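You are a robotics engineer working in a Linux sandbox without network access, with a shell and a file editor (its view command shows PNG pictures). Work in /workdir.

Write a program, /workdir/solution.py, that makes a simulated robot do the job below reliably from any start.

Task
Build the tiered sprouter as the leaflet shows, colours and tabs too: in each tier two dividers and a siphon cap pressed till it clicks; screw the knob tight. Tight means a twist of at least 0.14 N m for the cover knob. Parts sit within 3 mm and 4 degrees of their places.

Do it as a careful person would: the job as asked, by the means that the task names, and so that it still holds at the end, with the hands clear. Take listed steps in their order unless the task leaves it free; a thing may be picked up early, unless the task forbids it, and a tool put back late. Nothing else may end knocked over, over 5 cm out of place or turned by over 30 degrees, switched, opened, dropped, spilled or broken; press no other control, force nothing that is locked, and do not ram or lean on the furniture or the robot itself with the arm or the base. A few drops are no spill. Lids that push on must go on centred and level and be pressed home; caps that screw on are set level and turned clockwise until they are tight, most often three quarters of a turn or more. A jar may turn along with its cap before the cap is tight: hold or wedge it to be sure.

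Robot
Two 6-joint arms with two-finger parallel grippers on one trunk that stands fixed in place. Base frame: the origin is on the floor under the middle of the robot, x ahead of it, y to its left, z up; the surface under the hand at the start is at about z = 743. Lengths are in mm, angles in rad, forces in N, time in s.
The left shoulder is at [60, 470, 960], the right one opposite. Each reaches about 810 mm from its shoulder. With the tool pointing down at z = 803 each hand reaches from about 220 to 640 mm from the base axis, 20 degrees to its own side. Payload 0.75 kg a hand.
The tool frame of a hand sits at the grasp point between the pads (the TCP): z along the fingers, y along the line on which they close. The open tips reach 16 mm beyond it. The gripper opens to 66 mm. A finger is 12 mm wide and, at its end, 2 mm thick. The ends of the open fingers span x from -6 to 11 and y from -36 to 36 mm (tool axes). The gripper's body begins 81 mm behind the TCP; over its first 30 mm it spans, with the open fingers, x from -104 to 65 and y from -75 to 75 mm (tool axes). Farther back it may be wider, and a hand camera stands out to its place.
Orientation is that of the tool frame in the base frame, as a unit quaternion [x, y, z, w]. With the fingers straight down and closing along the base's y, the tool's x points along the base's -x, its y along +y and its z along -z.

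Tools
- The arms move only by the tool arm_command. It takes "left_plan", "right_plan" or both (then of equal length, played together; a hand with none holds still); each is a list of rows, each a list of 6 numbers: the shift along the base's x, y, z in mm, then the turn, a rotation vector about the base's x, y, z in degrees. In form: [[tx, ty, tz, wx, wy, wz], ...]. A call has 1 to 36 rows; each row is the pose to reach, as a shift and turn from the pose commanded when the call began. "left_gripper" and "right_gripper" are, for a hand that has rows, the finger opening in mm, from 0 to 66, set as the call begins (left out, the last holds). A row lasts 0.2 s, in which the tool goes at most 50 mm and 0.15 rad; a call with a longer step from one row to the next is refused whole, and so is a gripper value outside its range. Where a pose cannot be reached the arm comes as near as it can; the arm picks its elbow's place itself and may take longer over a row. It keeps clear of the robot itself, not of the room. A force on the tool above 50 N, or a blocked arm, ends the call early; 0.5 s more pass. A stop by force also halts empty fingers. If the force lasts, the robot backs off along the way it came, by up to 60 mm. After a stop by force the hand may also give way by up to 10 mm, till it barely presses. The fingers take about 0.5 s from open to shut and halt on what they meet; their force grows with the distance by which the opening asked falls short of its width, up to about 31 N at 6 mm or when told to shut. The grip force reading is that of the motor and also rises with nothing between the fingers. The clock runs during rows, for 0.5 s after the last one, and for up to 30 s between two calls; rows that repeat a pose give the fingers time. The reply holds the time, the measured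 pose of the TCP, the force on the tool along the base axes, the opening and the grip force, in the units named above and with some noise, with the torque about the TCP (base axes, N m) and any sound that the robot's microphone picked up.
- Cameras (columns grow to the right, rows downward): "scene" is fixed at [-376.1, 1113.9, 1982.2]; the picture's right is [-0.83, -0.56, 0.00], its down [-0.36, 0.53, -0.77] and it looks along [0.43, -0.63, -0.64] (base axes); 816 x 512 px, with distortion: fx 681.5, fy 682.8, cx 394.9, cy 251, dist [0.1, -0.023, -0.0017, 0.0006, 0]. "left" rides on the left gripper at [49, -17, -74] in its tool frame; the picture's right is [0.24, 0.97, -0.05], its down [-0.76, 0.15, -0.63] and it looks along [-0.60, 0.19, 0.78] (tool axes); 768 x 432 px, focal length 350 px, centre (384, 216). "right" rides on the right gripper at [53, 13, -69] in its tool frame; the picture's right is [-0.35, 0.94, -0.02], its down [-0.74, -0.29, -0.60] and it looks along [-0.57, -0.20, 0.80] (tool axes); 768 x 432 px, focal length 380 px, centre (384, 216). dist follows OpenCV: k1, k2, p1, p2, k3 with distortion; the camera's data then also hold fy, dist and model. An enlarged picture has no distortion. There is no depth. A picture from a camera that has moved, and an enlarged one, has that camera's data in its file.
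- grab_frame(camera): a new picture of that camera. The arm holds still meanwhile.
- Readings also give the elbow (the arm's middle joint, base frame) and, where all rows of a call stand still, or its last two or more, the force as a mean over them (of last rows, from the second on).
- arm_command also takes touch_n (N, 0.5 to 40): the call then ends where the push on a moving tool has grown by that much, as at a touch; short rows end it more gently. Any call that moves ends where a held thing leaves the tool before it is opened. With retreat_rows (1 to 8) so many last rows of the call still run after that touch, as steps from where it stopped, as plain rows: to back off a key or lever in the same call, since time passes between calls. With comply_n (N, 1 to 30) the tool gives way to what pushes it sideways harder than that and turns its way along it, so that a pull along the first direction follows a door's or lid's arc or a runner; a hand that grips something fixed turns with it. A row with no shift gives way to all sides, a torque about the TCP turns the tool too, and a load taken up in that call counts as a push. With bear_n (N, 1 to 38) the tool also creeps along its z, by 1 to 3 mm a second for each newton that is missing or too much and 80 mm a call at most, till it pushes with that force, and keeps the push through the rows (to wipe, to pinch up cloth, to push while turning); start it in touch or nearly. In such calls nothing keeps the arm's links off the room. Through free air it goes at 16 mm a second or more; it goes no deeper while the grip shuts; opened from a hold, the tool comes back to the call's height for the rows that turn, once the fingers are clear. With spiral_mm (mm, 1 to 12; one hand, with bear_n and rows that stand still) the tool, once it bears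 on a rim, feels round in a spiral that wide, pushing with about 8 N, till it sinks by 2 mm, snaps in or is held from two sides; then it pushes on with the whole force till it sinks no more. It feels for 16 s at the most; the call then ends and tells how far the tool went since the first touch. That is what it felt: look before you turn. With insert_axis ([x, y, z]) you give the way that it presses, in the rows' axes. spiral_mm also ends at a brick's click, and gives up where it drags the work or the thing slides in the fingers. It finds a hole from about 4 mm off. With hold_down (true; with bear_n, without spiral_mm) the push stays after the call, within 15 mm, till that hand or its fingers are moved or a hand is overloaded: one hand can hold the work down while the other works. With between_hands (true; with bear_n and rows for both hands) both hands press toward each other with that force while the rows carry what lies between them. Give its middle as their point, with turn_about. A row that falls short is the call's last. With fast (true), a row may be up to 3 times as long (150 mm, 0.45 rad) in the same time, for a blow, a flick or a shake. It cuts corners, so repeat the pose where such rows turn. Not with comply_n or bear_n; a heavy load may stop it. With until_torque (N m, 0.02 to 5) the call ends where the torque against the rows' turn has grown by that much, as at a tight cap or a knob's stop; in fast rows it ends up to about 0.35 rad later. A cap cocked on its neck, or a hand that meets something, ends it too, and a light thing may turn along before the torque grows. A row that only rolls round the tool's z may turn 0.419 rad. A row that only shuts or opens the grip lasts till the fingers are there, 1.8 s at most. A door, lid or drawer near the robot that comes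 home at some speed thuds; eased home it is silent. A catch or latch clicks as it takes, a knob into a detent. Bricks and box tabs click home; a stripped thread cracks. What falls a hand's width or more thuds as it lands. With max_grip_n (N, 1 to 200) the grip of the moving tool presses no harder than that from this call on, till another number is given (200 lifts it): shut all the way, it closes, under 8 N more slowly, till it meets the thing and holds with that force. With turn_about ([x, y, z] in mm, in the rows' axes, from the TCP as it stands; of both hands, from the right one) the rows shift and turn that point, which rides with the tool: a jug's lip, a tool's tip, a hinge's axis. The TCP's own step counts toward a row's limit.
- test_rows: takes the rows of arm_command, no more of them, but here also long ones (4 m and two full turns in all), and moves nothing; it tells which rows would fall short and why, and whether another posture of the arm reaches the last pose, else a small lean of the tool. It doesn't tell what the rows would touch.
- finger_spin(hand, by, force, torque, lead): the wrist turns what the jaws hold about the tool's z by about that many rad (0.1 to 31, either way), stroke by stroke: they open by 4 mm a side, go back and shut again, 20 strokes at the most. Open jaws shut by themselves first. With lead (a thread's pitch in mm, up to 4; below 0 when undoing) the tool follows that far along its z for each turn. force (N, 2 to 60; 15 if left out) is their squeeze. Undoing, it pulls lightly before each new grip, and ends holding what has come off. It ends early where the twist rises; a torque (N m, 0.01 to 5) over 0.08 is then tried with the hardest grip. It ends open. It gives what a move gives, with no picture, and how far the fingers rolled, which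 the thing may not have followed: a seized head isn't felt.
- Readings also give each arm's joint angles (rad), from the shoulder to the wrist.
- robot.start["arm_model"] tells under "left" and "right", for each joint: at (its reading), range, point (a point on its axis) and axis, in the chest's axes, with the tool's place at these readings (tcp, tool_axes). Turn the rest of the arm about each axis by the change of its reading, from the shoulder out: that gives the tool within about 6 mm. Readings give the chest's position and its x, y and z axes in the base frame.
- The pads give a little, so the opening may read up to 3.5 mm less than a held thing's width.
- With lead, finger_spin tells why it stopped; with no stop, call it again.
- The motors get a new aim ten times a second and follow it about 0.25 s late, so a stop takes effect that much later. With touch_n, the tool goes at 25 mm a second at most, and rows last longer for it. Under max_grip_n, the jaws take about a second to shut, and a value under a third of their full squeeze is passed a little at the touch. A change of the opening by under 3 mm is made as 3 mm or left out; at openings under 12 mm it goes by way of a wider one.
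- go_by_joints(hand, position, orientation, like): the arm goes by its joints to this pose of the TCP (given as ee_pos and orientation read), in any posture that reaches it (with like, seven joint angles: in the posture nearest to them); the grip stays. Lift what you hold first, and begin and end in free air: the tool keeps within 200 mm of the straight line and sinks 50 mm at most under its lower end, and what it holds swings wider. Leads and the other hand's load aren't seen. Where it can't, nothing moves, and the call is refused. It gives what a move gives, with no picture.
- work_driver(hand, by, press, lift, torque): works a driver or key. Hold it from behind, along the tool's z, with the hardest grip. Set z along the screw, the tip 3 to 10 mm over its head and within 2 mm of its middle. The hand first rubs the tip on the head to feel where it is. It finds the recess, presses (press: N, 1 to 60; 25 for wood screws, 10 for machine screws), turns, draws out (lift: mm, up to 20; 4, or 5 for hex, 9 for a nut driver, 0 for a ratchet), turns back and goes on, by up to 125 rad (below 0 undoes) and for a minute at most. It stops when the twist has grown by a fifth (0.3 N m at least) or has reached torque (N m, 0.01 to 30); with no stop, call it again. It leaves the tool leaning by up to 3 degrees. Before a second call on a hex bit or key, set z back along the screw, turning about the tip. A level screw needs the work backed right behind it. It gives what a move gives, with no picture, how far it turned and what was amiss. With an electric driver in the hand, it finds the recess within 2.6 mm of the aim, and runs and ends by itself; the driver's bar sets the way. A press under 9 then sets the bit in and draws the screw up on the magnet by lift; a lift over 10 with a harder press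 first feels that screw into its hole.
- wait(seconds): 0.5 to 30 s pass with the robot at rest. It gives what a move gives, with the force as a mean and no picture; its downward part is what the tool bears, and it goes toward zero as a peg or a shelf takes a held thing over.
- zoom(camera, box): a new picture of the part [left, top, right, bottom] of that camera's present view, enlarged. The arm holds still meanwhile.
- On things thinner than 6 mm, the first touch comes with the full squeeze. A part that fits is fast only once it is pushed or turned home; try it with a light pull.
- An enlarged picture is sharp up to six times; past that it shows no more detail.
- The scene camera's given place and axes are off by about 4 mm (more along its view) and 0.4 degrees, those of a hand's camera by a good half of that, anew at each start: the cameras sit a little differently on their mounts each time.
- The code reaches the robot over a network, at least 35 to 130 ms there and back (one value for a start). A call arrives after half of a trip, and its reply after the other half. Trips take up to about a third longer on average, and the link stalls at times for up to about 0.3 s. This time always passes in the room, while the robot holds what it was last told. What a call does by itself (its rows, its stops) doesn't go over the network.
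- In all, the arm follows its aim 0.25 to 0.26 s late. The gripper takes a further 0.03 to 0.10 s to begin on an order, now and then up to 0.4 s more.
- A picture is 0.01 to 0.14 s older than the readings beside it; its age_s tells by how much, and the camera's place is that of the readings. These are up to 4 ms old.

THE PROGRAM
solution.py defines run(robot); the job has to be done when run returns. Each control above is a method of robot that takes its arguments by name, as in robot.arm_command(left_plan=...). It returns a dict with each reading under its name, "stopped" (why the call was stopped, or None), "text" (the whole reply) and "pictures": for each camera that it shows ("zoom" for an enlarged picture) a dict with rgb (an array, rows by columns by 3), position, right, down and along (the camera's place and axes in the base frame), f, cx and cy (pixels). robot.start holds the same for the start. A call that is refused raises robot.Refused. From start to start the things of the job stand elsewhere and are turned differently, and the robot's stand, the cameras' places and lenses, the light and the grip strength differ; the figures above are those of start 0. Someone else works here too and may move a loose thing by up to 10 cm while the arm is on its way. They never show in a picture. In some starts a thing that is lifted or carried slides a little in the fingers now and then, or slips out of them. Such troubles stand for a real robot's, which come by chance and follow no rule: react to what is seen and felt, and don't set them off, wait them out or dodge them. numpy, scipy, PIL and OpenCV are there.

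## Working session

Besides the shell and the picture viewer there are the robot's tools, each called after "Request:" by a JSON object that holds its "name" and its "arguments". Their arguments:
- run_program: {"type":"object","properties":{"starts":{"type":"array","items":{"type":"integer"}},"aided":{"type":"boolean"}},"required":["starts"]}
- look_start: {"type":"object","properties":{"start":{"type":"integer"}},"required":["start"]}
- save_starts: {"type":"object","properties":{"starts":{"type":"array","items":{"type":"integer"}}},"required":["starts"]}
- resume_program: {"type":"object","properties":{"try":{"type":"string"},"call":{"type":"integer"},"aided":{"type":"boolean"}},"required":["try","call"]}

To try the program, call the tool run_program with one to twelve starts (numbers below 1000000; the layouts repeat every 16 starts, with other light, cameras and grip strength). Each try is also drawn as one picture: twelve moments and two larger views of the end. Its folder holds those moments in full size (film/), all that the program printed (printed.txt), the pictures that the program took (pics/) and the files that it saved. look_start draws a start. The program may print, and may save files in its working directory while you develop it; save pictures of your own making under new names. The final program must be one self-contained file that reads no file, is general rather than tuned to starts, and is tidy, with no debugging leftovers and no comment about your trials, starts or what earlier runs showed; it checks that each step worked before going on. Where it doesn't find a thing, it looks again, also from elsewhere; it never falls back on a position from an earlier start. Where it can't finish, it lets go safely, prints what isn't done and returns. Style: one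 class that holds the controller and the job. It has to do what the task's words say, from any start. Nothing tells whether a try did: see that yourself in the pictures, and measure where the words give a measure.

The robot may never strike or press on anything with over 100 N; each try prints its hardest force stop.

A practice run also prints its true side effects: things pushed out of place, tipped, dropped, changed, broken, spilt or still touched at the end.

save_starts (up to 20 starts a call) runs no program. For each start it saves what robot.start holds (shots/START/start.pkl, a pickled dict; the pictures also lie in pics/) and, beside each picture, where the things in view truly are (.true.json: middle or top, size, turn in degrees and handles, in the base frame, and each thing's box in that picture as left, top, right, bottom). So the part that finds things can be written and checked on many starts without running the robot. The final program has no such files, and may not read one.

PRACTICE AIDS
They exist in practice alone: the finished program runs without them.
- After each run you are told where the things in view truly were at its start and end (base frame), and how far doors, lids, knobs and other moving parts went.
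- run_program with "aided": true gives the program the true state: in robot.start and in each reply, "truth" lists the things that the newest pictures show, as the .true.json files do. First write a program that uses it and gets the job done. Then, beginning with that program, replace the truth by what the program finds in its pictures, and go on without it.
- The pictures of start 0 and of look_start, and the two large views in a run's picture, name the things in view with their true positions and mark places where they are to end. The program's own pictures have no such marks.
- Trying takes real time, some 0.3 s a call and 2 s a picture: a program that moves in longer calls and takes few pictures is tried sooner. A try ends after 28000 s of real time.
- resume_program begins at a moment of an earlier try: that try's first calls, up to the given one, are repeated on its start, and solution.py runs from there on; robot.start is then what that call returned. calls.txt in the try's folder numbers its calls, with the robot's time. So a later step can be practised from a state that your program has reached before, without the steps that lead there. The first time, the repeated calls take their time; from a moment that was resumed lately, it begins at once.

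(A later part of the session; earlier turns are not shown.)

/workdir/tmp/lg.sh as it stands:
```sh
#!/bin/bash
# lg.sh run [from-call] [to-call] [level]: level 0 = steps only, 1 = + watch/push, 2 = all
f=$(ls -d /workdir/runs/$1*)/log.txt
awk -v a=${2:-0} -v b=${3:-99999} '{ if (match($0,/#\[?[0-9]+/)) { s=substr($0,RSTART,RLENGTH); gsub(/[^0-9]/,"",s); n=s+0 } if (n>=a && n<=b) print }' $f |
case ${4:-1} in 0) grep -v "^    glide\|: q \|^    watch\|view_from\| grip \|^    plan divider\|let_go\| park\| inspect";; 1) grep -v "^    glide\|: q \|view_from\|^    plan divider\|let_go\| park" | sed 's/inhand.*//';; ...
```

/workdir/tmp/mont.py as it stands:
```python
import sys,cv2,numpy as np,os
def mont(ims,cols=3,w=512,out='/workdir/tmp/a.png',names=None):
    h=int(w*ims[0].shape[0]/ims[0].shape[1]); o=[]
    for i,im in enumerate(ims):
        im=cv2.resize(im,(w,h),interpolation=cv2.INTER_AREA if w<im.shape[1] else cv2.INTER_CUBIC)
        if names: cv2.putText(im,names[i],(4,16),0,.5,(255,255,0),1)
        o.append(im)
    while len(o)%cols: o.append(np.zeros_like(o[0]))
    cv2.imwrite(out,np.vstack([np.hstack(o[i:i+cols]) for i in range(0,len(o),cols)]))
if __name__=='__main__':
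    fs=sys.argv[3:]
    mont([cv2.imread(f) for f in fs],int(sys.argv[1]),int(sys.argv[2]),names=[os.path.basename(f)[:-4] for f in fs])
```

Request:
{"name": "run_program", "arguments": {"starts": [75,77,78,79,80,81,82,83,84,85,86,87], "aided": true}}

```text
start 75: the program ran to its end; ended at 1304 s after 848 calls; force stops 0; side effects: none; picture: runs/049_start75/film.png
truly, at the start (base frame, mm): sprouter base middle [401.0, 53.0, 765.0], turned 72.0 degrees; green tier middle [484.0, 267.0, 773.0], turned -90.0 degrees; bed divider middle [334.0, -354.0, 764.0], turned 78.0 degrees; bed divider middle [357.0, -405.0, 764.0], turned -110.0 degrees; yellow tier middle [501.0, -263.0, 772.0], turned -81.0 degrees; bed divider middle [357.0, -438.0, 764.0], turned 89.0 degrees; bed divider middle [497.0, -372.0, 764.0], turned 103.0 degrees; orange tier middle [373.0, -263.0, 772.0], turned -83.0 degrees; bed divider middle [475.0, -417.0, 764.0], turned 108.0 degrees; bed divider middle [516.0, -433.0, 764.0], turned 96.0 degrees; sprouter cover middle [345.0, 266.0, 768.0], turned 89.0 degrees; siphon cap middle [609.0, 308.0, 753.0], turned -32.0 degrees; siphon cap middle [485.0, 447.0, 761.0], turned -102.0 degrees; siphon cap middle [353.0, 424.0, 761.0], turned -85.0 degrees; cover knob middle [292.0, 391.0, 763.0], turned 69.0 degrees; divider board middle [428.0, -309.0, 754.0], turned -91.0 degrees
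truly, at the end (base frame, mm): sprouter base middle [340.0, 36.0, 765.0], turned 139.0 degrees; green tier middle [333.0, 41.0, 799.0], turned 138.0 degrees; yellow tier middle [346.0, 30.0, 832.0], turned -42.0 degrees; orange tier middle [333.0, 41.0, 865.0], turned 137.0 degrees; sprouter cover middle [339.0, 35.0, 893.0], turned 137.0 degrees; cover knob middle [339.0, 35.0, 908.0], turned 84.0 degrees; siphon board middle [412.0, 328.0, 749.0], turned -89.0 degrees; divider board middle [428.0, -309.0, 754.0], turned -91.0 degrees
The sprouter is built and its knob is tight.

start 77: the program ran to its end; ended at 1203 s after 828 calls; force stops 0; side effects: none; picture: runs/049_start77/film.png
truly, at the start (base frame, mm): sprouter base middle [445.0, -65.0, 759.0], turned -22.0 degrees; green tier middle [486.0, -264.0, 766.0], turned -79.0 degrees; bed divider middle [350.0, -395.0, 758.0], turned 86.0 degrees; bed divider middle [348.0, -425.0, 758.0], turned 93.0 degrees; yellow tier middle [520.0, 150.0, 767.0], turned 83.0 degrees; bed divider middle [313.0, -455.0, 758.0], turned 92.0 degrees; bed divider middle [464.0, -397.0, 758.0], turned 96.0 degrees; orange tier middle [353.0, -283.0, 766.0], turned 89.0 degrees; bed divider middle [489.0, -427.0, 758.0], turned 81.0 degrees; bed divider middle [451.0, -484.0, 758.0], turned 99.0 degrees; sprouter cover middle [364.0, 189.0, 762.0], turned 74.0 degrees; siphon cap middle [588.0, 313.0, 755.0], turned -179.0 degrees; siphon cap middle [553.0, 365.0, 755.0], turned 80.0 degrees; siphon cap middle [348.0, 381.0, 755.0], turned 63.0 degrees; cover knob middle [401.0, 392.0, 757.0], turned 21.0 degrees; siphon board middle [462.0, 224.0, 743.0], turned -98.0 degrees
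truly, at the end (base frame, mm): sprouter base middle [336.0, -11.0, 759.0], turned -15.0 degrees; green tier middle [344.0, -13.0, 792.0], turned -15.0 degrees; yellow tier middle [328.0, -8.0, 825.0], turned 164.0 degrees; orange tier middle [344.0, -13.0, 857.0], turned -16.0 degrees; sprouter cover middle [336.0, -11.0, 885.0], turned -17.0 degrees; cover knob middle [336.0, -11.0, 900.0], turned 9.0 degrees; divider board middle [410.0, -346.0, 748.0], turned -95.0 degrees; siphon board middle [460.0, 220.0, 743.0], turned -99.0 degrees
The sprouter is built and its knob is tight.

start 78: the program ran to its end; ended at 149 s after 60 calls; force stops 3, the hardest at 56 N; side effects: none; picture: runs/049_start78/film.png
truly, at the start (base frame, mm): sprouter base middle [373.0, 69.0, 757.0], turned -57.0 degrees; green tier middle [274.0, 279.0, 764.0], turned 100.0 degrees; bed divider middle [401.0, -258.0, 756.0], turned -78.0 degrees; bed divider middle [406.0, -328.0, 756.0], turned 93.0 degrees; yellow tier middle [533.0, -153.0, 764.0], turned -85.0 degrees; bed divider middle [416.0, -350.0, 756.0], turned 98.0 degrees; bed divider middle [567.0, -250.0, 756.0], turned 98.0 degrees; orange tier middle [394.0, -150.0, 764.0], turned 101.0 degrees; bed divider middle [562.0, -289.0, 756.0], turned 99.0 degrees; bed divider middle [559.0, -311.0, 756.0], turned 97.0 degrees; sprouter cover middle [428.0, 306.0, 759.0], turned -35.0 degrees; siphon cap middle [453.0, 484.0, 752.0], turned -27.0 degrees; siphon cap middle [329.0, 477.0, 752.0], turned 147.0 degrees; siphon cap middle [235.0, 412.0, 752.0], turned -97.0 degrees; cover knob middle [235.0, 476.0, 753.0], turned 96.0 degrees; divider board middle [468.0, -211.0, 746.0],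 turned -82.0 degrees
truly, at the end (base frame, mm): sprouter base middle [373.0, 69.0, 757.0], turned -57.0 degrees; green tier middle [274.0, 279.0, 764.0], turned 100.0 degrees; bed divider middle [401.0, -258.0, 756.0], turned -78.0 degrees; bed divider middle [406.0, -328.0, 756.0], turned 93.0 degrees; yellow tier middle [533.0, -153.0, 764.0], turned -85.0 degrees; bed divider middle [416.0, -350.0, 756.0], turned 98.0 degrees; bed divider middle [567.0, -250.0, 756.0], turned 98.0 degrees; orange tier middle [394.0, -150.0, 764.0], turned 101.0 degrees; bed divider middle [562.0, -289.0, 756.0], turned 99.0 degrees; bed divider middle [559.0, -311.0, 756.0], turned 97.0 degrees; sprouter cover middle [428.0, 306.0, 759.0], turned -35.0 degrees; siphon cap middle [453.0, 484.0, 752.0], turned -27.0 degrees; siphon cap middle [329.0, 477.0, 752.0], turned 147.0 degrees; siphon cap middle [235.0, 412.0, 752.0], turned -97.0 degrees; cover knob middle [235.0, 476.0, 753.0], turned 96.0 degrees; siphon board middle [341.0, 349.0, 740.0], turned -80.0 degrees
Stopped: the right arm is blocked. Not fitted: green tier, yellow tier, orange tier, cover, base, divider 1, divider 2, divider 3, divider 4, divider 5, divider 6, siphon cap 1, siphon cap 2, siphon cap 3, knob.

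start 79: the program ran to its end; ended at 1323 s after 852 calls; force stops 0; side effects: none; picture: runs/049_start79/film.png
truly, at the start (base frame, mm): sprouter base middle [430.0, -25.0, 766.0], turned -44.0 degrees; green tier middle [340.0, 199.0, 774.0], turned -80.0 degrees; bed divider middle [388.0, -421.0, 765.0], turned 101.0 degrees; bed divider middle [389.0, -445.0, 765.0], turned -84.0 degrees; yellow tier middle [481.0, 247.0, 774.0], turned 114.0 degrees; bed divider middle [402.0, -478.0, 765.0], turned 107.0 degrees; bed divider middle [533.0, -394.0, 765.0], turned 96.0 degrees; orange tier middle [527.0, -264.0, 773.0], turned -92.0 degrees; bed divider middle [536.0, -430.0, 765.0], turned -68.0 degrees; bed divider middle [540.0, -466.0, 765.0], turned 96.0 degrees; sprouter cover middle [371.0, -274.0, 769.0], turned -172.0 degrees; siphon cap middle [565.0, 361.0, 753.0], turned -102.0 degrees; siphon cap middle [482.0, 416.0, 761.0], turned 174.0 degrees; siphon cap middle [383.0, 354.0, 761.0], turned 83.0 degrees; cover knob middle [257.0, 341.0, 763.0], turned -51.0 degrees; divider board middle [452.0, -335.0, 754.0], turned -84.0 degrees
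truly, at the end (base frame, mm): sprouter base middle [312.0, 4.0, 766.0], turned 2.0 degrees; green tier middle [321.0, 5.0, 802.0], turned 2.0 degrees; yellow tier middle [303.0, 5.0, 837.0], turned -179.0 degrees; orange tier middle [321.0, 5.0, 872.0], turned 0.0 degrees; sprouter cover middle [312.0, 5.0, 903.0], turned 180.0 degrees; cover knob middle [312.0, 5.0, 918.0], turned 61.0 degrees; divider board middle [452.0, -335.0, 754.0], turned -84.0 degrees; siphon board middle [407.0, 257.0, 749.0], turned -75.0 degrees
The sprouter is built and its knob is tight.

start 80: the program ran to its end; ended at 1248 s after 851 calls; force stops 0; side effects: none; picture: runs/049_start80/film.png
truly, at the start (base frame, mm): sprouter base middle [462.0, 69.0, 765.0], turned 125.0 degrees; green tier middle [489.0, 279.0, 772.0], turned 101.0 degrees; bed divider middle [414.0, -337.0, 764.0], turned 106.0 degrees; bed divider middle [419.0, -367.0, 764.0], turned 97.0 degrees; yellow tier middle [376.0, -219.0, 772.0], turned 115.0 degrees; bed divider middle [417.0, -414.0, 764.0], turned 99.0 degrees; bed divider middle [555.0, -330.0, 764.0], turned 99.0 degrees; orange tier middle [534.0, -190.0, 772.0], turned -73.0 degrees; bed divider middle [554.0, -377.0, 764.0], turned 105.0 degrees; bed divider middle [570.0, -402.0, 764.0], turned 101.0 degrees; sprouter cover middle [358.0, 253.0, 767.0], turned -78.0 degrees; siphon cap middle [483.0, 399.0, 760.0], turned -14.0 degrees; siphon cap middle [481.0, 463.0, 760.0], turned 129.0 degrees; siphon cap middle [340.0, 431.0, 760.0], turned -74.0 degrees; cover knob middle [285.0, 352.0, 761.0], turned -162.0 degrees; divider board middle [467.0, -269.0, 753.0], turned -81.0 degrees
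truly, at the end (base frame, mm): sprouter base middle [343.0, 36.0, 765.0], turned 152.0 degrees; green tier middle [334.0, 40.0, 800.0], turned 152.0 degrees; yellow tier middle [350.0, 32.0, 834.0], turned -28.0 degrees; orange tier middle [334.0, 42.0, 868.0], turned 151.0 degrees; sprouter cover middle [342.0, 37.0, 897.0], turned -29.0 degrees; cover knob middle [342.0, 37.0, 913.0], turned -155.0 degrees; siphon board middle [415.0, 314.0, 748.0], turned -79.0 degrees; divider board middle [467.0, -269.0, 753.0], turned -81.0 degrees
The sprouter is built and its knob is tight.

start 81: the program ran to its end; ended at 1406 s after 917 calls; force stops 0; side effects: none; picture: runs/049_start81/film.png
truly, at the start (base frame, mm): sprouter base middle [415.0, -53.0, 753.0], turned 83.0 degrees; green tier middle [520.0, -262.0, 761.0], turned -85.0 degrees; bed divider middle [350.0, -413.0, 752.0], turned 71.0 degrees; bed divider middle [343.0, -463.0, 752.0], turned -95.0 degrees; yellow tier middle [370.0, -260.0, 761.0], turned 99.0 degrees; bed divider middle [350.0, -488.0, 752.0], turned 90.0 degrees; bed divider middle [493.0, -406.0, 752.0], turned 81.0 degrees; orange tier middle [365.0, 166.0, 760.0], turned 81.0 degrees; bed divider middle [526.0, -433.0, 752.0], turned 87.0 degrees; bed divider middle [523.0, -475.0, 752.0], turned 93.0 degrees; sprouter cover middle [507.0, 146.0, 755.0], turned -89.0 degrees; siphon cap middle [591.0, 253.0, 747.0], turned -144.0 degrees; siphon cap middle [563.0, 370.0, 739.0], turned -150.0 degrees; siphon cap middle [305.0, 372.0, 739.0], turned 166.0 degrees; cover knob middle [420.0, 372.0, 749.0], turned -33.0 degrees; divider board middle [428.0, -344.0, 741.0], turned -90.0 degrees
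truly, at the end (base frame, mm): sprouter base middle [332.0, -21.0, 753.0], turned 165.0 degrees; green tier middle [323.0, -19.0, 791.0], turned 165.0 degrees; yellow tier middle [341.0, -24.0, 827.0], turned -16.0 degrees; orange tier middle [322.0, -19.0, 864.0], turned 164.0 degrees; sprouter cover middle [331.0, -22.0, 896.0], turned 164.0 degrees; cover knob middle [331.0, -22.0, 912.0], turned 32.0 degrees; divider board middle [428.0, -344.0, 741.0], turned -90.0 degrees; siphon board middle [450.0, 210.0, 735.0], turned -99.0 degrees
The sprouter is built and its knob is tight.

start 82: the program ran to its end; ended at 1371 s after 855 calls; force stops 0; side effects: none; picture: runs/049_start82/film.png
truly, at the start (base frame, mm): sprouter base middle [470.0, -48.0, 771.0], turned -127.0 degrees; green tier middle [545.0, 202.0, 778.0], turned 89.0 degrees; bed divider middle [338.0, -382.0, 770.0], turned 85.0 degrees; bed divider middle [329.0, -436.0, 770.0], turned 83.0 degrees; yellow tier middle [389.0, 207.0, 778.0], turned 88.0 degrees; bed divider middle [333.0, -472.0, 770.0], turned -117.0 degrees; bed divider middle [466.0, -419.0, 770.0], turned 93.0 degrees; orange tier middle [491.0, -285.0, 779.0], turned 73.0 degrees; bed divider middle [479.0, -454.0, 770.0], turned 83.0 degrees; bed divider middle [464.0, -505.0, 770.0], turned 85.0 degrees; sprouter cover middle [336.0, -271.0, 774.0], turned 85.0 degrees; siphon cap middle [604.0, 308.0, 765.0], turned -30.0 degrees; siphon cap middle [591.0, 350.0, 765.0], turned -24.0 degrees; siphon cap middle [451.0, 416.0, 757.0], turned -75.0 degrees; cover knob middle [335.0, 407.0, 759.0], turned -142.0 degrees; siphon board middle [474.0, 223.0, 753.0], turned -86.0 degrees
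truly, at the end (base frame, mm): sprouter base middle [337.0, -24.0, 771.0], turned 178.0 degrees; green tier middle [327.0, -24.0, 808.0], turned 178.0 degrees; yellow tier middle [345.0, -24.0, 844.0], turned -2.0 degrees; orange tier middle [327.0, -23.0, 880.0], turned 177.0 degrees; sprouter cover middle [337.0, -24.0, 911.0], turned 177.0 degrees; cover knob middle [337.0, -24.0, 927.0], turned -146.0 degrees; divider board middle [417.0, -341.0, 759.0], turned -97.0 degrees; siphon board middle [474.0, 223.0, 753.0], turned -86.0 degrees
The sprouter is built and its knob is tight.

start 83: the program ran to its end; ended at 1416 s after 909 calls; force stops 0; side effects: none; picture: runs/049_start83/film.png
truly, at the start (base frame, mm): sprouter base middle [433.0, 11.0, 758.0], turned 65.0 degrees; green tier middle [473.0, -195.0, 765.0], turned 91.0 degrees; bed divider middle [503.0, -381.0, 757.0], turned 82.0 degrees; bed divider middle [508.0, -413.0, 757.0], turned 79.0 degrees; yellow tier middle [446.0, 348.0, 765.0], turned 10.0 degrees; bed divider middle [488.0, -462.0, 757.0], turned 85.0 degrees; bed divider middle [642.0, -361.0, 757.0], turned 94.0 degrees; orange tier middle [607.0, -191.0, 765.0], turned 85.0 degrees; bed divider middle [664.0, -382.0, 757.0], turned 95.0 degrees; bed divider middle [640.0, -454.0, 757.0], turned 88.0 degrees; sprouter cover middle [474.0, 196.0, 760.0], turned -162.0 degrees; siphon cap middle [563.0, 383.0, 744.0], turned 105.0 degrees; siphon cap middle [432.0, 460.0, 744.0], turned -173.0 degrees; siphon cap middle [318.0, 141.0, 752.0], turned 126.0 degrees; cover knob middle [242.0, 388.0, 749.0], turned 71.0 degrees; siphon board middle [395.0, 263.0, 740.0], turned 11.0 degrees
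truly, at the end (base frame, mm): sprouter base middle [362.0, 19.0, 758.0], turned -1.0 degrees; green tier middle [371.0, 20.0, 794.0], turned -1.0 degrees; yellow tier middle [352.0, 20.0, 830.0], turned 178.0 degrees; orange tier middle [371.0, 19.0, 866.0], turned -3.0 degrees; sprouter cover middle [362.0, 20.0, 897.0], turned 177.0 degrees; cover knob middle [362.0, 20.0, 912.0], turned 78.0 degrees; siphon board middle [396.0, 263.0, 740.0], turned 11.0 degrees; divider board middle [561.0, -298.0, 746.0], turned -86.0 degrees
The sprouter is built and its knob is tight.

start 84: the program ran to its end; ended at 573 s after 296 calls; force stops 0; side effects: none; picture: runs/049_start84/film.png
truly, at the start (base frame, mm): sprouter base middle [423.0, -43.0, 761.0], turned 167.0 degrees; green tier middle [517.0, -303.0, 769.0], turned 79.0 degrees; bed divider middle [348.0, -400.0, 760.0], turned 88.0 degrees; bed divider middle [303.0, -442.0, 760.0], turned 75.0 degrees; yellow tier middle [359.0, -287.0, 769.0], turned 79.0 degrees; bed divider middle [290.0, -494.0, 760.0], turned 78.0 degrees; bed divider middle [479.0, -420.0, 760.0], turned -111.0 degrees; orange tier middle [410.0, 179.0, 768.0], turned 99.0 degrees; bed divider middle [477.0, -483.0, 760.0], turned -96.0 degrees; bed divider middle [442.0, -526.0, 760.0], turned 74.0 degrees; siphon cap middle [582.0, 337.0, 756.0], turned -122.0 degrees; siphon cap middle [347.0, 399.0, 748.0], turned 175.0 degrees; cover knob middle [418.0, 384.0, 749.0], turned 5.0 degrees; divider board middle [412.0, -362.0, 749.0], turned -105.0 degrees; yellow t-shirt middle [658.0, 840.0, 742.0], its own corners (two of the hem, then the upper outer ends) [[447.0, 1031.0, 741.0], [409.0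, 701.0, 742.0], [744.0, 576.0, 742.0], [801.0, 1077.0, 742.0]], the middle of its top edge [860.0, 817.0, 741.0], 100% lying open; sprouter leaflet middle [742.0, -249.0, 872.0], turned -93.0 degrees
truly, at the end (base frame, mm): sprouter base middle [342.0, -20.0, 761.0], turned 165.0 degrees; green tier middle [517.0, -303.0, 769.0], turned 79.0 degrees; bed divider middle [348.0, -400.0, 760.0], turned 88.0 degrees; bed divider middle [303.0, -442.0, 760.0], turned 75.0 degrees; yellow tier middle [359.0, -287.0, 769.0], turned 79.0 degrees; bed divider middle [290.0, -494.0, 760.0], turned 78.0 degrees; bed divider middle [479.0, -420.0, 760.0], turned -111.0 degrees; orange tier middle [410.0, 179.0, 768.0], turned 99.0 degrees; bed divider middle [477.0, -483.0, 760.0], turned -96.0 degrees; bed divider middle [442.0, -526.0, 760.0], turned 74.0 degrees; sprouter cover middle [559.0, 150.0, 764.0], turned 86.0 degrees; siphon cap middle [553.0, 273.0, 756.0], turned -118.0 degrees; siphon cap middle [582.0, 337.0, 756.0], turned -122.0 degrees; siphon cap middle [347.0, 399.0, 748.0], turned 175.0 degrees; cover knob middle [418.0, 384.0, 749.0], turned 5.0 degrees; divider board middle [412.0, -362.0, 749.0], turned -105.0 degrees
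Stopped: the tier could not be fitted. Not fitted: green tier, yellow tier, orange tier, cover, divider 1, divider 2, divider 3, divider 4, divider 5, divider 6, siphon cap 1, siphon cap 2, siphon cap 3, knob.

start 85: the program ran to its end; ended at 1835 s after 1561 calls; force stops 0; side effects: none; picture: runs/049_start85/film.png
truly, at the start (base frame, mm): sprouter base middle [417.0, 42.0, 763.0], turned -160.0 degrees; green tier middle [525.0, -186.0, 770.0], turned 85.0 degrees; bed divider middle [358.0, -306.0, 762.0], turned 86.0 degrees; bed divider middle [383.0, -342.0, 762.0], turned 83.0 degrees; yellow tier middle [405.0, 244.0, 771.0], turned -103.0 degrees; bed divider middle [339.0, -386.0, 762.0], turned -116.0 degrees; bed divider middle [521.0, -325.0, 762.0], turned 86.0 degrees; orange tier middle [386.0, -204.0, 770.0], turned -100.0 degrees; bed divider middle [516.0, -382.0, 762.0], turned -117.0 degrees; bed divider middle [483.0, -427.0, 762.0], turned 83.0 degrees; sprouter cover middle [546.0, 252.0, 766.0], turned 72.0 degrees; siphon cap middle [656.0, 403.0, 750.0], turned 12.0 degrees; siphon cap middle [657.0, 447.0, 750.0], turned -161.0 degrees; siphon cap middle [388.0, 375.0, 758.0], turned -83.0 degrees; cover knob middle [363.0, 449.0, 760.0], turned 88.0 degrees; divider board middle [449.0, -266.0, 751.0], turned -100.0 degrees
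truly, at the end (base frame, mm): sprouter base middle [363.0, 60.0, 763.0], turned 166.0 degrees; green tier middle [354.0, 62.0, 799.0], turned 166.0 degrees; yellow tier middle [371.0, 59.0, 834.0], turned -14.0 degrees; orange tier middle [352.0, 64.0, 869.0], turned 166.0 degrees; sprouter cover middle [361.0, 62.0, 900.0], turned -14.0 degrees; cover knob middle [379.0, 449.0, 760.0], turned 107.0 degrees; siphon board middle [476.0, 308.0, 746.0], turned -91.0 degrees; divider board middle [449.0, -266.0, 751.0], turned -100.0 degrees
Stopped: the knob could not be fitted. Not fitted: knob.

start 86: the program ran to its end; ended at 1635 s after 1101 calls; force stops 0; side effects: none; picture: runs/049_start86/film.png
truly, at the start (base frame, mm): sprouter base middle [445.0, -31.0, 763.0], turned -75.0 degrees; green tier middle [582.0, -211.0, 771.0], turned 104.0 degrees; bed divider middle [427.0, -395.0, 762.0], turned 116.0 degrees; bed divider middle [447.0, -422.0, 762.0], turned 99.0 degrees; yellow tier middle [333.0, 130.0, 770.0], turned -67.0 degrees; bed divider middle [438.0, -465.0, 762.0], turned -60.0 degrees; bed divider middle [606.0, -341.0, 762.0], turned -67.0 degrees; orange tier middle [466.0, 209.0, 770.0], turned 114.0 degrees; bed divider middle [601.0, -399.0, 762.0], turned 99.0 degrees; bed divider middle [623.0, -426.0, 762.0], turned 100.0 degrees; sprouter cover middle [433.0, -246.0, 766.0], turned 90.0 degrees; siphon cap middle [464.0, 350.0, 757.0], turned -88.0 degrees; siphon cap middle [459.0, 415.0, 757.0], turned -12.0 degrees; siphon cap middle [301.0, 397.0, 749.0], turned -22.0 degrees; cover knob middle [330.0, 362.0, 759.0], turned -147.0 degrees; siphon board middle [383.0, 234.0, 745.0], turned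 -72.0 degrees
truly, at the end (base frame, mm): sprouter base middle [344.0, -37.0, 763.0], turned -167.0 degrees; green tier middle [334.0, -39.0, 801.0], turned -167.0 degrees; yellow tier middle [353.0, -35.0, 838.0], turned 13.0 degrees; orange tier middle [334.0, -39.0, 874.0], turned -168.0 degrees; sprouter cover middle [344.0, -37.0, 906.0], turned -168.0 degrees; cover knob middle [344.0, -37.0, 922.0], turned -10.0 degrees; siphon board middle [392.0, 260.0, 745.0], turned -76.0 degrees; divider board middle [508.0, -304.0, 751.0], turned -81.0 degrees
The sprouter is built and its knob is tight.

start 87: the program ran to its end; ended at 1456 s after 1029 calls; force stops 0; side effects: none; picture: runs/049_start87/film.png
truly, at the start (base frame, mm): sprouter base middle [520.0, -28.0, 764.0], turned 52.0 degrees; green tier middle [540.0, -303.0, 771.0], turned -90.0 degrees; bed divider middle [365.0, -421.0, 763.0], turned 101.0 degrees; bed divider middle [371.0, -464.0, 763.0], turned 97.0 degrees; yellow tier middle [377.0, -291.0, 771.0], turned 82.0 degrees; bed divider middle [371.0, -499.0, 763.0], turned 97.0 degrees; bed divider middle [529.0, -409.0, 763.0], turned 93.0 degrees; orange tier middle [626.0, 177.0, 772.0], turned 93.0 degrees; bed divider middle [544.0, -455.0, 763.0], turned 86.0 degrees; bed divider middle [524.0, -500.0, 763.0], turned -73.0 degrees; sprouter cover middle [476.0, 174.0, 767.0], turned -80.0 degrees; siphon cap middle [718.0, 301.0, 751.0], turned 46.0 degrees; siphon cap middle [611.0, 362.0, 760.0], turned -66.0 degrees; siphon cap middle [447.0, 307.0, 760.0], turned -99.0 degrees; cover knob middle [400.0, 420.0, 753.0], turned 76.0 degrees; divider board middle [462.0, -359.0, 753.0],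 turned -94.0 degrees
truly, at the end (base frame, mm): sprouter base middle [393.0, -35.0, 764.0], turned 84.0 degrees; green tier middle [393.0, -26.0, 800.0], turned 83.0 degrees; yellow tier middle [391.0, -44.0, 834.0], turned -97.0 degrees; orange tier middle [394.0, -26.0, 868.0], turned 82.0 degrees; sprouter cover middle [392.0, -34.0, 898.0], turned -99.0 degrees; cover knob middle [392.0, -34.0, 913.0], turned 125.0 degrees; divider board middle [462.0, -359.0, 753.0], turned -94.0 degrees; siphon board middle [541.0, 239.0, 747.0], turned -90.0 degrees
The sprouter is built and its knob is tight.
```

```bash
cd /workdir; python3 tmp/su.py 049 | cut -c1-420; W=150 tmp/lg.sh 049_start78 0 60 2 | grep -v "mark" | awk 'NR<60' 
```

```text
049/75 50 Bps |81 Tp:. |108 Dp:.~:. |149 Dp:.~:. |191 Crpsp:. |246 Tp:.~ |281 Dp:.:.~ |329 Dp:.:. |367 Crpsp:. |415 Tp:. |450 Dp:.:.~ |490 Dp:.:. |537 Crpsrpsp:. |599 Vp:. |629 Kp:.koooooooot END 848 1303.5
049/77 48 Bp!s |81 Tp:. |112 Dp:.:. |150 Dp:.:. |193 Crpsp:.~ |245 Tp:.~ |276 Dp:.:. |323 Dp:.~:. |369 Crpsp:. |412 Tp:. |442 Dp:.:. |483 Dp:.:.~ |525 Crpsrpsp:. |587 Vp:.~ |624 Kp:.kooooooot END 828 1203.0
049/78 #!#!#! GIVEUP the right arm is blocked END 60 149.1
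049/79 50 Bp!!!s |82 Tp:.~ |121 Dp:.:. |167 Dp:.~:.~ |210 Crpsp:.~ |265 Tp:. |298 Dp:.:.~ |338 Dp:.~:. |378 Crpsp:.~ |425 Tp:. |456 Dp:.:. |495 Dp:.:. |532 Crpsrpsp:. |597 Vp:.~ |628 Kp:.koooooooot END 852 1322.6
049/80 42 Bps |76 Tp:. |106 Dp:.:. |143 Dp:.~:. |182 Crpsp:.~ |232 Tp:.~ |265 Dp:.~:.~ |314 Dp:.:.~ |353 Crpsp:. |402 Tp!:.~~.~ |445 Dp:.~:. |490 Dp:.:. |528 Crpsrpsp:. |590 Vp:.~ |623 Kp:.k.k.k.kooooooot END 851 1247.8
049/81 50 Bp!sL? |89 Tp:.~ |122 Dp:.:.~ |166 Dp:.:.~ |213 Crpsrpsp:.~ |291 Tp:. |324 Dp:.:. |363 Dp:.:. |403 CrpsL?rpsp:.~ |474 TLr?p:. |522 Dp:.~:.~ |563 Dp:.:. |603 Crpsrpsp:.~ |676 Vp:. |705 Kp:.kooooooot END 917 1405.9
049/82 58 BpsL? |95 Tp:. |131 Dp:.:.~ |171 Dp:.:. |207 Crpsp:.~ |260 Tp:. |288 Dp:.~:. |331 Dp:.:. |370 Crpsrpsp:.~ |432 Tp:.~ |462 Dp:.~:. |505 Dp:.~:. |542 Crpsrpsp!:.~ |606 Vp:.~ |637 Kp:.kooooooot END 855 1370.7
049/83 62 Bp!!!s |94 Tp:.~ |124 Dp:.:. |164 Dp:.:. |209 Crpsp:. |265 Tp:. |293 Dp:.:. |335 Dp:.~:. |374 Crpsp:.~ |421 Tp:. |457 Dp:.~:. |504 Dp:.~:.~ |554 Crpsrps!p:. |618 Vp:.~ |651 KrpsL?p:.kooooooooot END 909 1415.8
049/84 52 Bps |81 TpL?Lr?Lr?Lr?Lr?Lr?Lr?Lr?Lr?Lr?Lr?Lr?Lr?Lr GIVEUP the tier could not be fitted END 296 572.6
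049/85 56 Bps |87 Tp:. |119 Dp:.:. |159 Dp:.:.~ |206 Crpsp:.~ |259 Tp:. |288 Dp:.:.~ |326 Dp:.:. |362 Crpsp:. |407 Tp:. |434 Dp:.:. |472 Dp:.:.~ |514 Crpsrpsp:. |580 Vp:. |614 Kp:.k.k.k.k.k.k.k.k.k.k.ksXp:.k.k.k.k.k.k.k.k.k.k.ksXp:.k.k.k.k.k.k.k.k.k.k.ksXp:.k.k.k.k.k.k.k.k.k.k.ksXp:.k.k.k.k.k.k.k.k.k.k.ksX GIVEUP the knob could not be fitted END 1561 1834.8
049/86 54 Bp!!!s |87 Tp:. |119 Dp:.:. |158 Dp:.~:. |204 Crpsp:.~ |258 TpL?p:.~ |305 Dp:.~:. |346 Dp:.:.~ |396 Crps!L?rpsp:.~ |465 TpL?p:. |512 Dp:.~:.~ |559 Dp:.~:. |596 Crpsrpsp:. |662 Vp#!LX?p:.~ |715 Kp:.k.k.k.k.k.k.k.k.k.k.ks!!Xp:.k.kooooooot END 1101 1634.8
049/87 48 Bp!!!s |81 Tp:. |112 Dp:.:. |154 Dp:.:.~ |194 Crpsp:.~ |248 Tp:.~~.~~.~~.~~.~Xp:.~ |391 Dp:.~:.~ |432 Dp:.:. |472 Crpsrpsp:.~ |542 Tp:. |578 Dp:.:. |614 Dp:.~:. |662 CrpsL?rpsp!:.~ |737 Vp:. |770 Kp:.k.k.k.k.kooooooot END 1029 1455.9
#4 t=3 survey
#4 t=3 search . .
#4 t=3 view_from left [400.0, 220.0, 751.2] 330 68
#6 t=5 view_from right [400.0, -240.0, 751.2] 330 68
  #[8] r yellow tier: q 0.73 sc 0.55 sh 0.92 su 0 at [ 538. -147.  770.] err [5.4 5.7 6.2] yaw -4.4 tilt 0.0/0
  #[8] r orange tier: q 0.71 sc 0.56 sh 0.51 su 2 at [ 397. -143.  769.] err [3.4 7.2 5.5] yaw -3.0 tilt 0.0/0
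#8 t=13 view_from left [420.0, 10.0, 749.81] 330 68
  #[10] l yellow tier: q 0.98 sc 0.54 sh 0.84 su 1 at [ 529. -154.  770.] err [-4.4 -0.9  5.6] yaw -3.2 tilt 0.0/0
  #[10] l cover: q 0.40 sc 0.26 sh 0.92 su 6 at [389.  65. 767.] err [ -38.9 -240.9    7.8] yaw -26.1 tilt 0.0/0
  #[10] l base: q 0.96 sc 0.94 sh 0.86 su 0 at [381.  78. 762.] err [8.2 8.6 5.1] yaw 176.8 tilt 0.0/0
#10 t=23 view_from left [540.0, 220.0, 749.93] 330 68
  #[12] l cover: q 0.99 sc 0.99 sh 0.87 su 1 at [438. 316. 765.] err [ 9.9 10.3  5.8] yaw -2.9 tilt 0.0/0
#12 t=32 view_from right [540.0, -220.0, 749.75] 330 68
  #[14] r yellow tier: q 0.79 sc 0.68 sh 0.67 su 1 at [ 530. -155.  768.] err [-2.8 -1.6  3.6] yaw -2.8 tilt 0.0/0
#14 t=38 view_from left [310.0, 250.0, 748.09] 330 68
  #[16] l cover: q 0.94 sc 0.79 sh 1.00 su 1 at [434. 311. 763.] err [6.2 5.1 4.2] yaw -1.9 tilt 0.0/0
  #[16] l base: q 0.96 sc 0.93 sh 0.58 su 1 at [374.  73. 761.] err [1.3 4.  3.6] yaw 178.7 tilt 0.0/0
  #[16] l green tier: q 0.74 sc 0.75 sh 0.84 su 0 at [279. 284. 768.] err [5.  5.5 3.5] yaw -1.3 tilt 0.0/0
#16 t=41 park right
#17 t=45 view_from left [280.29, 275.87, 767.5] 300 60 -1.62
  #[19] l frame 40: q 0.30 sc 0.42 sh 1.00 su 0 
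  #[19] l green tier: q 0.93 sc 0.80 sh 1.00 su 1 at [277. 281. 768.] err [2.9 2.4 4.3] yaw -0.9 tilt 0.0/0
  #[19] l base: q 0.98 sc 0.68 sh 1.00 su 0 at [373.  72. 761.] err [0.1 2.6 3.8] yaw 179.1 tilt 0.0/0
  #[19] l cover: q 0.92 sc 0.92 sh 0.74 su 0 at [430. 307. 763.] err [2.4 0.6 4.5] yaw -0.9 tilt 0.0/0
#19 t=50 view_from left [280.29, 275.87, 767.5] 250 60 0.18
  #[21] l green tier: q 0.90 sc 0.80 sh 0.92 su 0 at [276. 282. 768.] err [2.4 3.  3.8] yaw -0.8 tilt 0.0/0
  #[21] l cover: q 0.93 sc 0.77 sh 0.90 su 0 at [430. 306. 764.] err [2.4 0.5 4.5] yaw -0.9 tilt 0.0/0
#21 t=55 view_from left [430.37, 306.49, 763.5] 300 60 -1.32
  #[23] l yellow tier: q 1.00 sc 0.65 sh 0.75 su 0 at [ 528. -153.  768.] err [-5.5 -0.3  3.9] yaw -1.4 tilt 0.0/0
  #[23] l orange tier: q 1.00 sc 0.61 sh 0.74 su 0 at [ 390. -150.  768.] err [-4.   0.4  3.8] yaw -1.0 tilt 0.0/0
  #[23] l cover: q 0.99 sc 0.93 sh 1.00 su 0 at [429. 306. 764.] err [1.3 0.4 4.6] yaw -0.8 tilt 0.0/0
  #[23] l base: q 0.99 sc 0.63 sh 0.60 su 0 at [373.  71. 761.] err [-0.1  2.4  3.7] yaw 179.2 tilt 0.0/0
#23 t=60 view_from left [430.37, 306.49, 763.5] 250 60 0.48
  #[25] l cover: q 0.96 sc 0.98 sh 0.92 su 0 at [429. 306. 763.] err [1.5 0.5 4.4] yaw -0.8 tilt 0.0/0
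#25 t=64 view_from left [372.24, 71.01, 760.56] 300 60 -1.81
  #[27] l orange tier: q 0.99 sc 0.69 sh 0.97 su 0 at [ 390. -149.  768.] err [-3.6  0.8  3.7] yaw -1.0 tilt 0.0/0
  #[27] l base: q 0.98 sc 0.90 sh 0.91 su 0 at [373.  72. 761.] err [0.  2.5 3.5] yaw 179.2 tilt 0.0/0
#27 t=70 view_from left [372.24, 71.01, 760.56] 250 60 -0.01
  #[29] l base: q 0.96 sc 0.84 sh 0.77 su 0 at [373.  71. 761.] err [0.2 2.3 3.5] yaw 179.3 tilt 0.0/0
#29 t=74 view_from left [330.0, 0.0, 740.21] 330 65
  #[31] l yellow tier: q 0.96 sc 0.58 sh 0.92 su 0 at [ 529. -153.  768.] err [-4.1  0.3  3.7] yaw -1.1 tilt 0.0/0
  #[31] l orange tier: q 0.96 sc 0.61 sh 0.59 su 0 at [ 391. -149.  768.] err [-3.2  0.5  3.6] yaw -0.7 tilt 0.0/0
  #[31] l base: q 0.96 sc 0.85 sh 0.76 su 0 at [373.  71. 761.] err [0.  2.2 3.5] yaw 179.2 tilt 0.0/0
#31 t=77 park left
#32 t=82 view_from right [528.06, -144.04, 767.68] 300 60 -0.29
  #[34] r yellow tier: q 0.99 sc 0.63 sh 0.91 su 1 at [ 528. -154.  767.] err [-5.2 -1.4  3.1] yaw -1.2 tilt 0.0/0
  #[34] r orange tier: q 0.89 sc 0.64 sh 0.53 su 1 at [ 389. -151.  767.] err [-4.6 -0.6  3. ] yaw -0.7 tilt 0.0/0
#34 t=85 view_from right [528.06, -144.04, 767.68] 250 60 1.51
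  #[36] r yellow tier: q 0.95 sc 0.77 sh 1.00 su 0 at [ 529. -156.  767.] err [-4.1 -2.9  2.5] yaw -1.0 tilt 0.0/0
  #[36] r cover: q 0.87 sc 0.43 sh 0.60 su 1 at [430. 303. 762.] err [ 1.9 -2.6  3.1] yaw -0.8 tilt 0.0/0
#36 t=90 view_from right [391.83, -161.58, 766.38] 300 60 -0.15
  #[38] r orange tier: q 0.83 sc 0.59 sh 0.93 su 0 at [ 391. -153.  766.] err [-3.3 -2.9  2.3] yaw -0.7 tilt 0.0/0
  #[38] r yellow tier: q 0.77 sc 0.56 sh 0.92 su 0 at [ 530. -157.  766.] err [-3.3 -4.2  2.1] yaw -1.1 tilt 0.0/0
#38 t=94 view_from right [391.83, -161.58, 766.38] 250 60 1.65
  #[40] r orange tier: q 0.90 sc 0.79 sh 1.00 su 0 at [ 391. -153.  766.] err [-3.  -2.9  2.4] yaw -0.7 tilt 0.0/0
  #[40] r base: q 0.87 sc 0.65 sh 1.00 su 1 at [374.  68. 759.] err [ 0.9 -1.4  2.1] yaw 179.2 tilt 0.0/0
  #[40] r green tier: q 0.15 sc 0.51 sh 0.59 su 0 at [276. 278. 766.] err [ 2.3 -0.9  2.1] yaw -0.7 tilt 0.0/0
#40 t=98 view_from right [373.15, 67.16, 759.1] 300 60 0.14
  #[42] r base: q 0.96 sc 0.88 sh 0.88 su 0 at [374.  68. 759.] err [ 0.9 -1.3  2.2] yaw 179.1 tilt 0.0/0
```

```bash
cd /workdir; W=170 tmp/lg.sh 049_start78 42 62 2 | grep -v "mark\|#\[" ; grep -A1 "^#5[0-9] arm_command\|^#4[5-9] arm_command" runs/049_start78/texts.txt | grep -v "^#\|^--" | sed 's/left_orientation[^|]*|//;s/left_torque.*left_joint/LJ/;s/right_torque.*right_joint/RJ/' | cut -c1-560; python3 tmp/mont.py 3 500 runs/049_start78/film/* >/dev/null; ls runs/049_start78/film
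```

```text
#42 t=103 view_from right [373.15, 67.16, 759.1] 250 60 1.94
#44 t=107 view_from right [330.0, 0.0, 738.84] 330 65
#46 t=110 search . .
#46 t=110 view_from right [430.0, -410.0, 744.99] 330 68
#48 t=121 view_from right [560.0, -390.0, 745.12] 330 68
#50 t=126 view_from right [320.0, -450.0, 745.12] 330 68
#52 t=131 view_from right [450.0, -540.0, 745.25] 330 68
  #53 arm_command: stopped in row 7 (right hand): the force on the tool passed its limit at 56 N (the readings are from after the stop); the commanded pose is now the mea
    !! lag [ 61. -61.  53.  32.  31.  38.] [5.  1.9 3.1]
  #54 arm_command: None stops so far: 1, the hardest at 56 N
    glide x1 off [-1.9 -1.5  4.9] [-0.4 -0.9 -0.5] F [-0.6 -0.1 -4. ] w 66.0
  #55 arm_command: stopped in row 5 (right hand): the force on the tool passed its limit at 50 N (the readings are from after the stop); the commanded pose is now the mea
    !! lag [ 65. -96. -18.  39.  78.  36.] [-3.3  2.8 -0.4]
  #56 arm_command: None stops so far: 2, the hardest at 56 N
    glide x1 off [ 0.4 -1.2  4.5] [-0.4 -0.9 -0.1] F [ 0.5  1.3 -4.7] w 66.0
  #57 arm_command: stopped in row 5 (right hand): the force on the tool passed its limit at 50 N (the readings are from after the stop); the commanded pose is now the mea
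    !! lag [ 74. -86. -51.  34.  85.  25.] [-3.2  2.1 -3.1]
  #58 arm_command: None stops so far: 3, the hardest at 56 N
    glide x1 off [ 2.6 -1.1  8.6] [-0.4 -1.6 -0.5] F [-0.9  1.6 -5. ] w 66.0
GIVEUP the right arm is blocked
#58 t=146 put_back left
#58 t=146 put_back right
#58 t=146 park left
  #59 arm_command: None stops so far: 3, the hardest at 56 N
#59 t=147 park right
  #60 arm_command: None stops so far: 3, the hardest at 56 N
END 60 149.1 cpu 45.903866204
clock: 109.6 | left_ee_pos: [347.6, 470.5, 997.3] |  left_force: [5.5, -0.9, 0.1] | LJ angles: [-0.017, -0.199, 0.0, 2.002, 0.023, 1.356, -0.073] | left_elbow: [59.1, 470.1, 1266.1] | right_ee_pos: [360.6, -77.6, 955.1] | right_orientation: [0.835, -0.546, -0.034, 0.059] | right_force: [8.2, 9.7, 0.5] | RJ angles: [0.894, 0.604, 0.0, 1.035, 0.056, 1.628, -1.091] | right_elbow: [197.1, -299.0, 1172.9] | right joints allow a turn about the tool's z of: [4.014, -1.92]
clock: 120.7 | left_ee_pos: [347.5, 470.5, 997.3] |  left_force: [5.7, -0.6, 0.0] | LJ angles: [-0.017, -0.199, 0.0, 2.002, 0.023, 1.356, -0.073] | left_elbow: [59.1, 470.1, 1266.1] | right_ee_pos: [367.6, -444.4, 968.3] | right_orientation: [-0.279, 0.956, 0.071, -0.054] | right_force: [7.3, 0.2, 1.2] | RJ angles: [0.012, -0.026, 0.0, 1.925, 0.11, 1.386, -0.583] | right_elbow: [111.7, -469.0, 1260.9] | right joints allow a turn about the tool's z of: [3.491, -2.443]
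clock: 126.1 | left_ee_pos: [347.5, 470.5, 997.3] |  left_force: [6.4, 0.5, 0.7] | LJ angles: [-0.017, -0.199, 0.0, 2.002, 0.023, 1.356, -0.073] | left_elbow: [59.1, 470.1, 1266.1] | right_ee_pos: [484.7, -400.7, 970.4] | right_orientation: [-0.11, 0.988, 0.09, -0.052] | right_force: [-8.6, -1.0, -2.6] | RJ angles: [0.08, 0.34, 0.0, 1.422, 0.178, 1.492, -0.169] | right_elbow: [215.9, -458.0, 1223.0] | right joints allow a turn about the tool's z of: [3.142, -2.793]
clock: 130.8 | left_ee_pos: [347.5, 470.5, 997.3] |  left_force: [4.8, -0.2, -0.5] | LJ angles: [-0.017, -0.199, 0.0, 2.002, 0.023, 1.356, -0.073] | left_elbow: [59.1, 470.1, 1266.1] | right_ee_pos: [267.9, -495.9, 967.5] | right_orientation: [-0.361, 0.929, 0.06, -0.056] | right_force: [4.9, 0.3, 1.0] | RJ angles: [-0.166, -0.337, 0.0, 2.241, 0.045, 1.395, -0.92] | right_elbow: [17.9, -463.0, 1263.0] | right joints allow a turn about the tool's z of: [3.84, -2.094]
clock: 136.6 | left_ee_pos: [347.5, 470.5, 997.4] |  left_force: [0.0, 0.0, -1.1] | LJ angles: [-0.017, -0.201, 0.0, 2.002, 0.023, 1.358, -0.073] | left_elbow: [59.1, 470.1, 1266.1] | right_ee_pos: [364.1, -520.7, 975.4] | right_orientation: [-0.118, 0.987, 0.099, -0.051] | right_force: [5.0, 1.9, 3.1] | RJ angles: [-0.26, -0.017, 0.0, 1.895, 0.148, 1.435, -0.532] | right_elbow: [112.8, -484.0, 1261.0] | right joints allow a turn about the tool's z of: [3.491, -2.443] | stops so far: 1, the hardest at 56 N | stopped in row 7 (right hand): the force on th
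clock: 138.6 | left_ee_pos: [347.5, 470.6, 997.4] |  left_force: [-0.5, -0.5, -0.1] | LJ angles: [-0.017, -0.201, 0.0, 2.002, 0.023, 1.358, -0.073] | left_elbow: [59.1, 470.1, 1266.1] | right_ee_pos: [361.9, -521.9, 1020.3] | right_orientation: [-0.118, 0.987, 0.096, -0.043] | right_force: [-0.6, -0.1, -4.0] | RJ angles: [-0.265, -0.068, 0.0, 1.798, 0.145, 1.566, -0.515] | right_elbow: [98.1, -480.1, 1263.0] | right joints allow a turn about the tool's z of: [3.491, -2.443] | stops so far: 1, the hardest at 56 N
clock: 140.1 | left_ee_pos: [347.5, 470.5, 997.4] |  left_force: [-0.6, -0.1, -0.5] | LJ angles: [-0.017, -0.201, 0.0, 2.002, 0.023, 1.358, -0.073] | left_elbow: [59.1, 470.1, 1266.1] | right_ee_pos: [373.2, -520.6, 1006.3] | right_orientation: [-0.125, 0.988, 0.09, -0.023] | right_force: [-3.3, 2.8, -0.4] | RJ angles: [-0.255, -0.052, 0.0, 1.824, 0.152, 1.482, -0.531] | right_elbow: [102.9, -481.2, 1262.9] | right joints allow a turn about the tool's z of: [3.491, -2.443] | stops so far: 2, the hardest at 56 N | stopped in row 5 (right hand): the force 
clock: 142.1 | left_ee_pos: [347.5, 470.6, 997.4] |  left_force: [-0.3, 0.4, -0.9] | LJ angles: [-0.017, -0.201, 0.0, 2.002, 0.023, 1.358, -0.073] | left_elbow: [59.1, 470.1, 1266.1] | right_ee_pos: [373.3, -521.6, 1050.9] | right_orientation: [-0.128, 0.988, 0.087, -0.016] | right_force: [0.5, 1.3, -4.7] | RJ angles: [-0.257, -0.08, 0.0, 1.705, 0.148, 1.613, -0.517] | right_elbow: [94.1, -479.0, 1264.1] | right joints allow a turn about the tool's z of: [3.491, -2.443] | stops so far: 2, the hardest at 56 N
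clock: 143.6 | left_ee_pos: [347.5, 470.5, 997.4] |  left_force: [-1.0, -0.9, -0.2] | LJ angles: [-0.017, -0.201, 0.0, 2.002, 0.023, 1.358, -0.073] | left_elbow: [59.1, 470.1, 1266.1] | right_ee_pos: [380.8, -520.1, 1012.3] | right_orientation: [-0.137, 0.987, 0.086, -0.016] | right_force: [-3.2, 2.1, -3.1] | RJ angles: [-0.246, -0.042, 0.0, 1.791, 0.147, 1.489, -0.541] | right_elbow: [105.0, -481.0, 1262.2] | right joints allow a turn about the tool's z of: [3.491, -2.443] | stops so far: 3, the hardest at 56 N | stopped in row 5 (right hand): the force
clock: 145.6 | left_ee_pos: [347.5, 470.5, 997.4] |  left_force: [-0.9, 0.2, -1.0] | LJ angles: [-0.017, -0.201, 0.0, 2.002, 0.023, 1.358, -0.073] | left_elbow: [59.1, 470.1, 1266.1] | right_ee_pos: [383.0, -521.1, 1061.1] | right_orientation: [-0.137, 0.987, 0.081, -0.002] | right_force: [-0.9, 1.6, -5.0] | RJ angles: [-0.248, -0.068, 0.0, 1.658, 0.148, 1.62, -0.522] | right_elbow: [98.0, -479.0, 1263.1] | right joints allow a turn about the tool's z of: [3.491, -2.443] | stops so far: 3, the hardest at 56 N
clock: 146.9 | left_ee_pos: [348.5, 471.6, 1005.0] |  left_force: [1.3, -0.9, -3.4] | LJ angles: [-0.017, -0.215, 0.0, 1.991, 0.017, 1.363, -0.068] | left_elbow: [54.0, 469.9, 1266.0] | right_ee_pos: [383.0, -521.0, 1061.2] | right_orientation: [-0.138, 0.987, 0.082, -0.003] | right_force: [0.1, 2.2, -3.7] | RJ angles: [-0.248, -0.068, 0.0, 1.656, 0.15, 1.62, -0.524] | right_elbow: [97.9, -480.0, 1263.0] | left joints allow a turn about the tool's z of: [2.967, -2.967] | stops so far: 3, the hardest at 56 N
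00_0s.png
01_23s.png
02_32s.png
03_45s.png
04_60s.png
05_70s.png
06_85s.png
07_94s.png
08_110s.png
09_131s.png
10_139s.png
11_149s.png
```

View /workdir/runs/049_start78/film.png

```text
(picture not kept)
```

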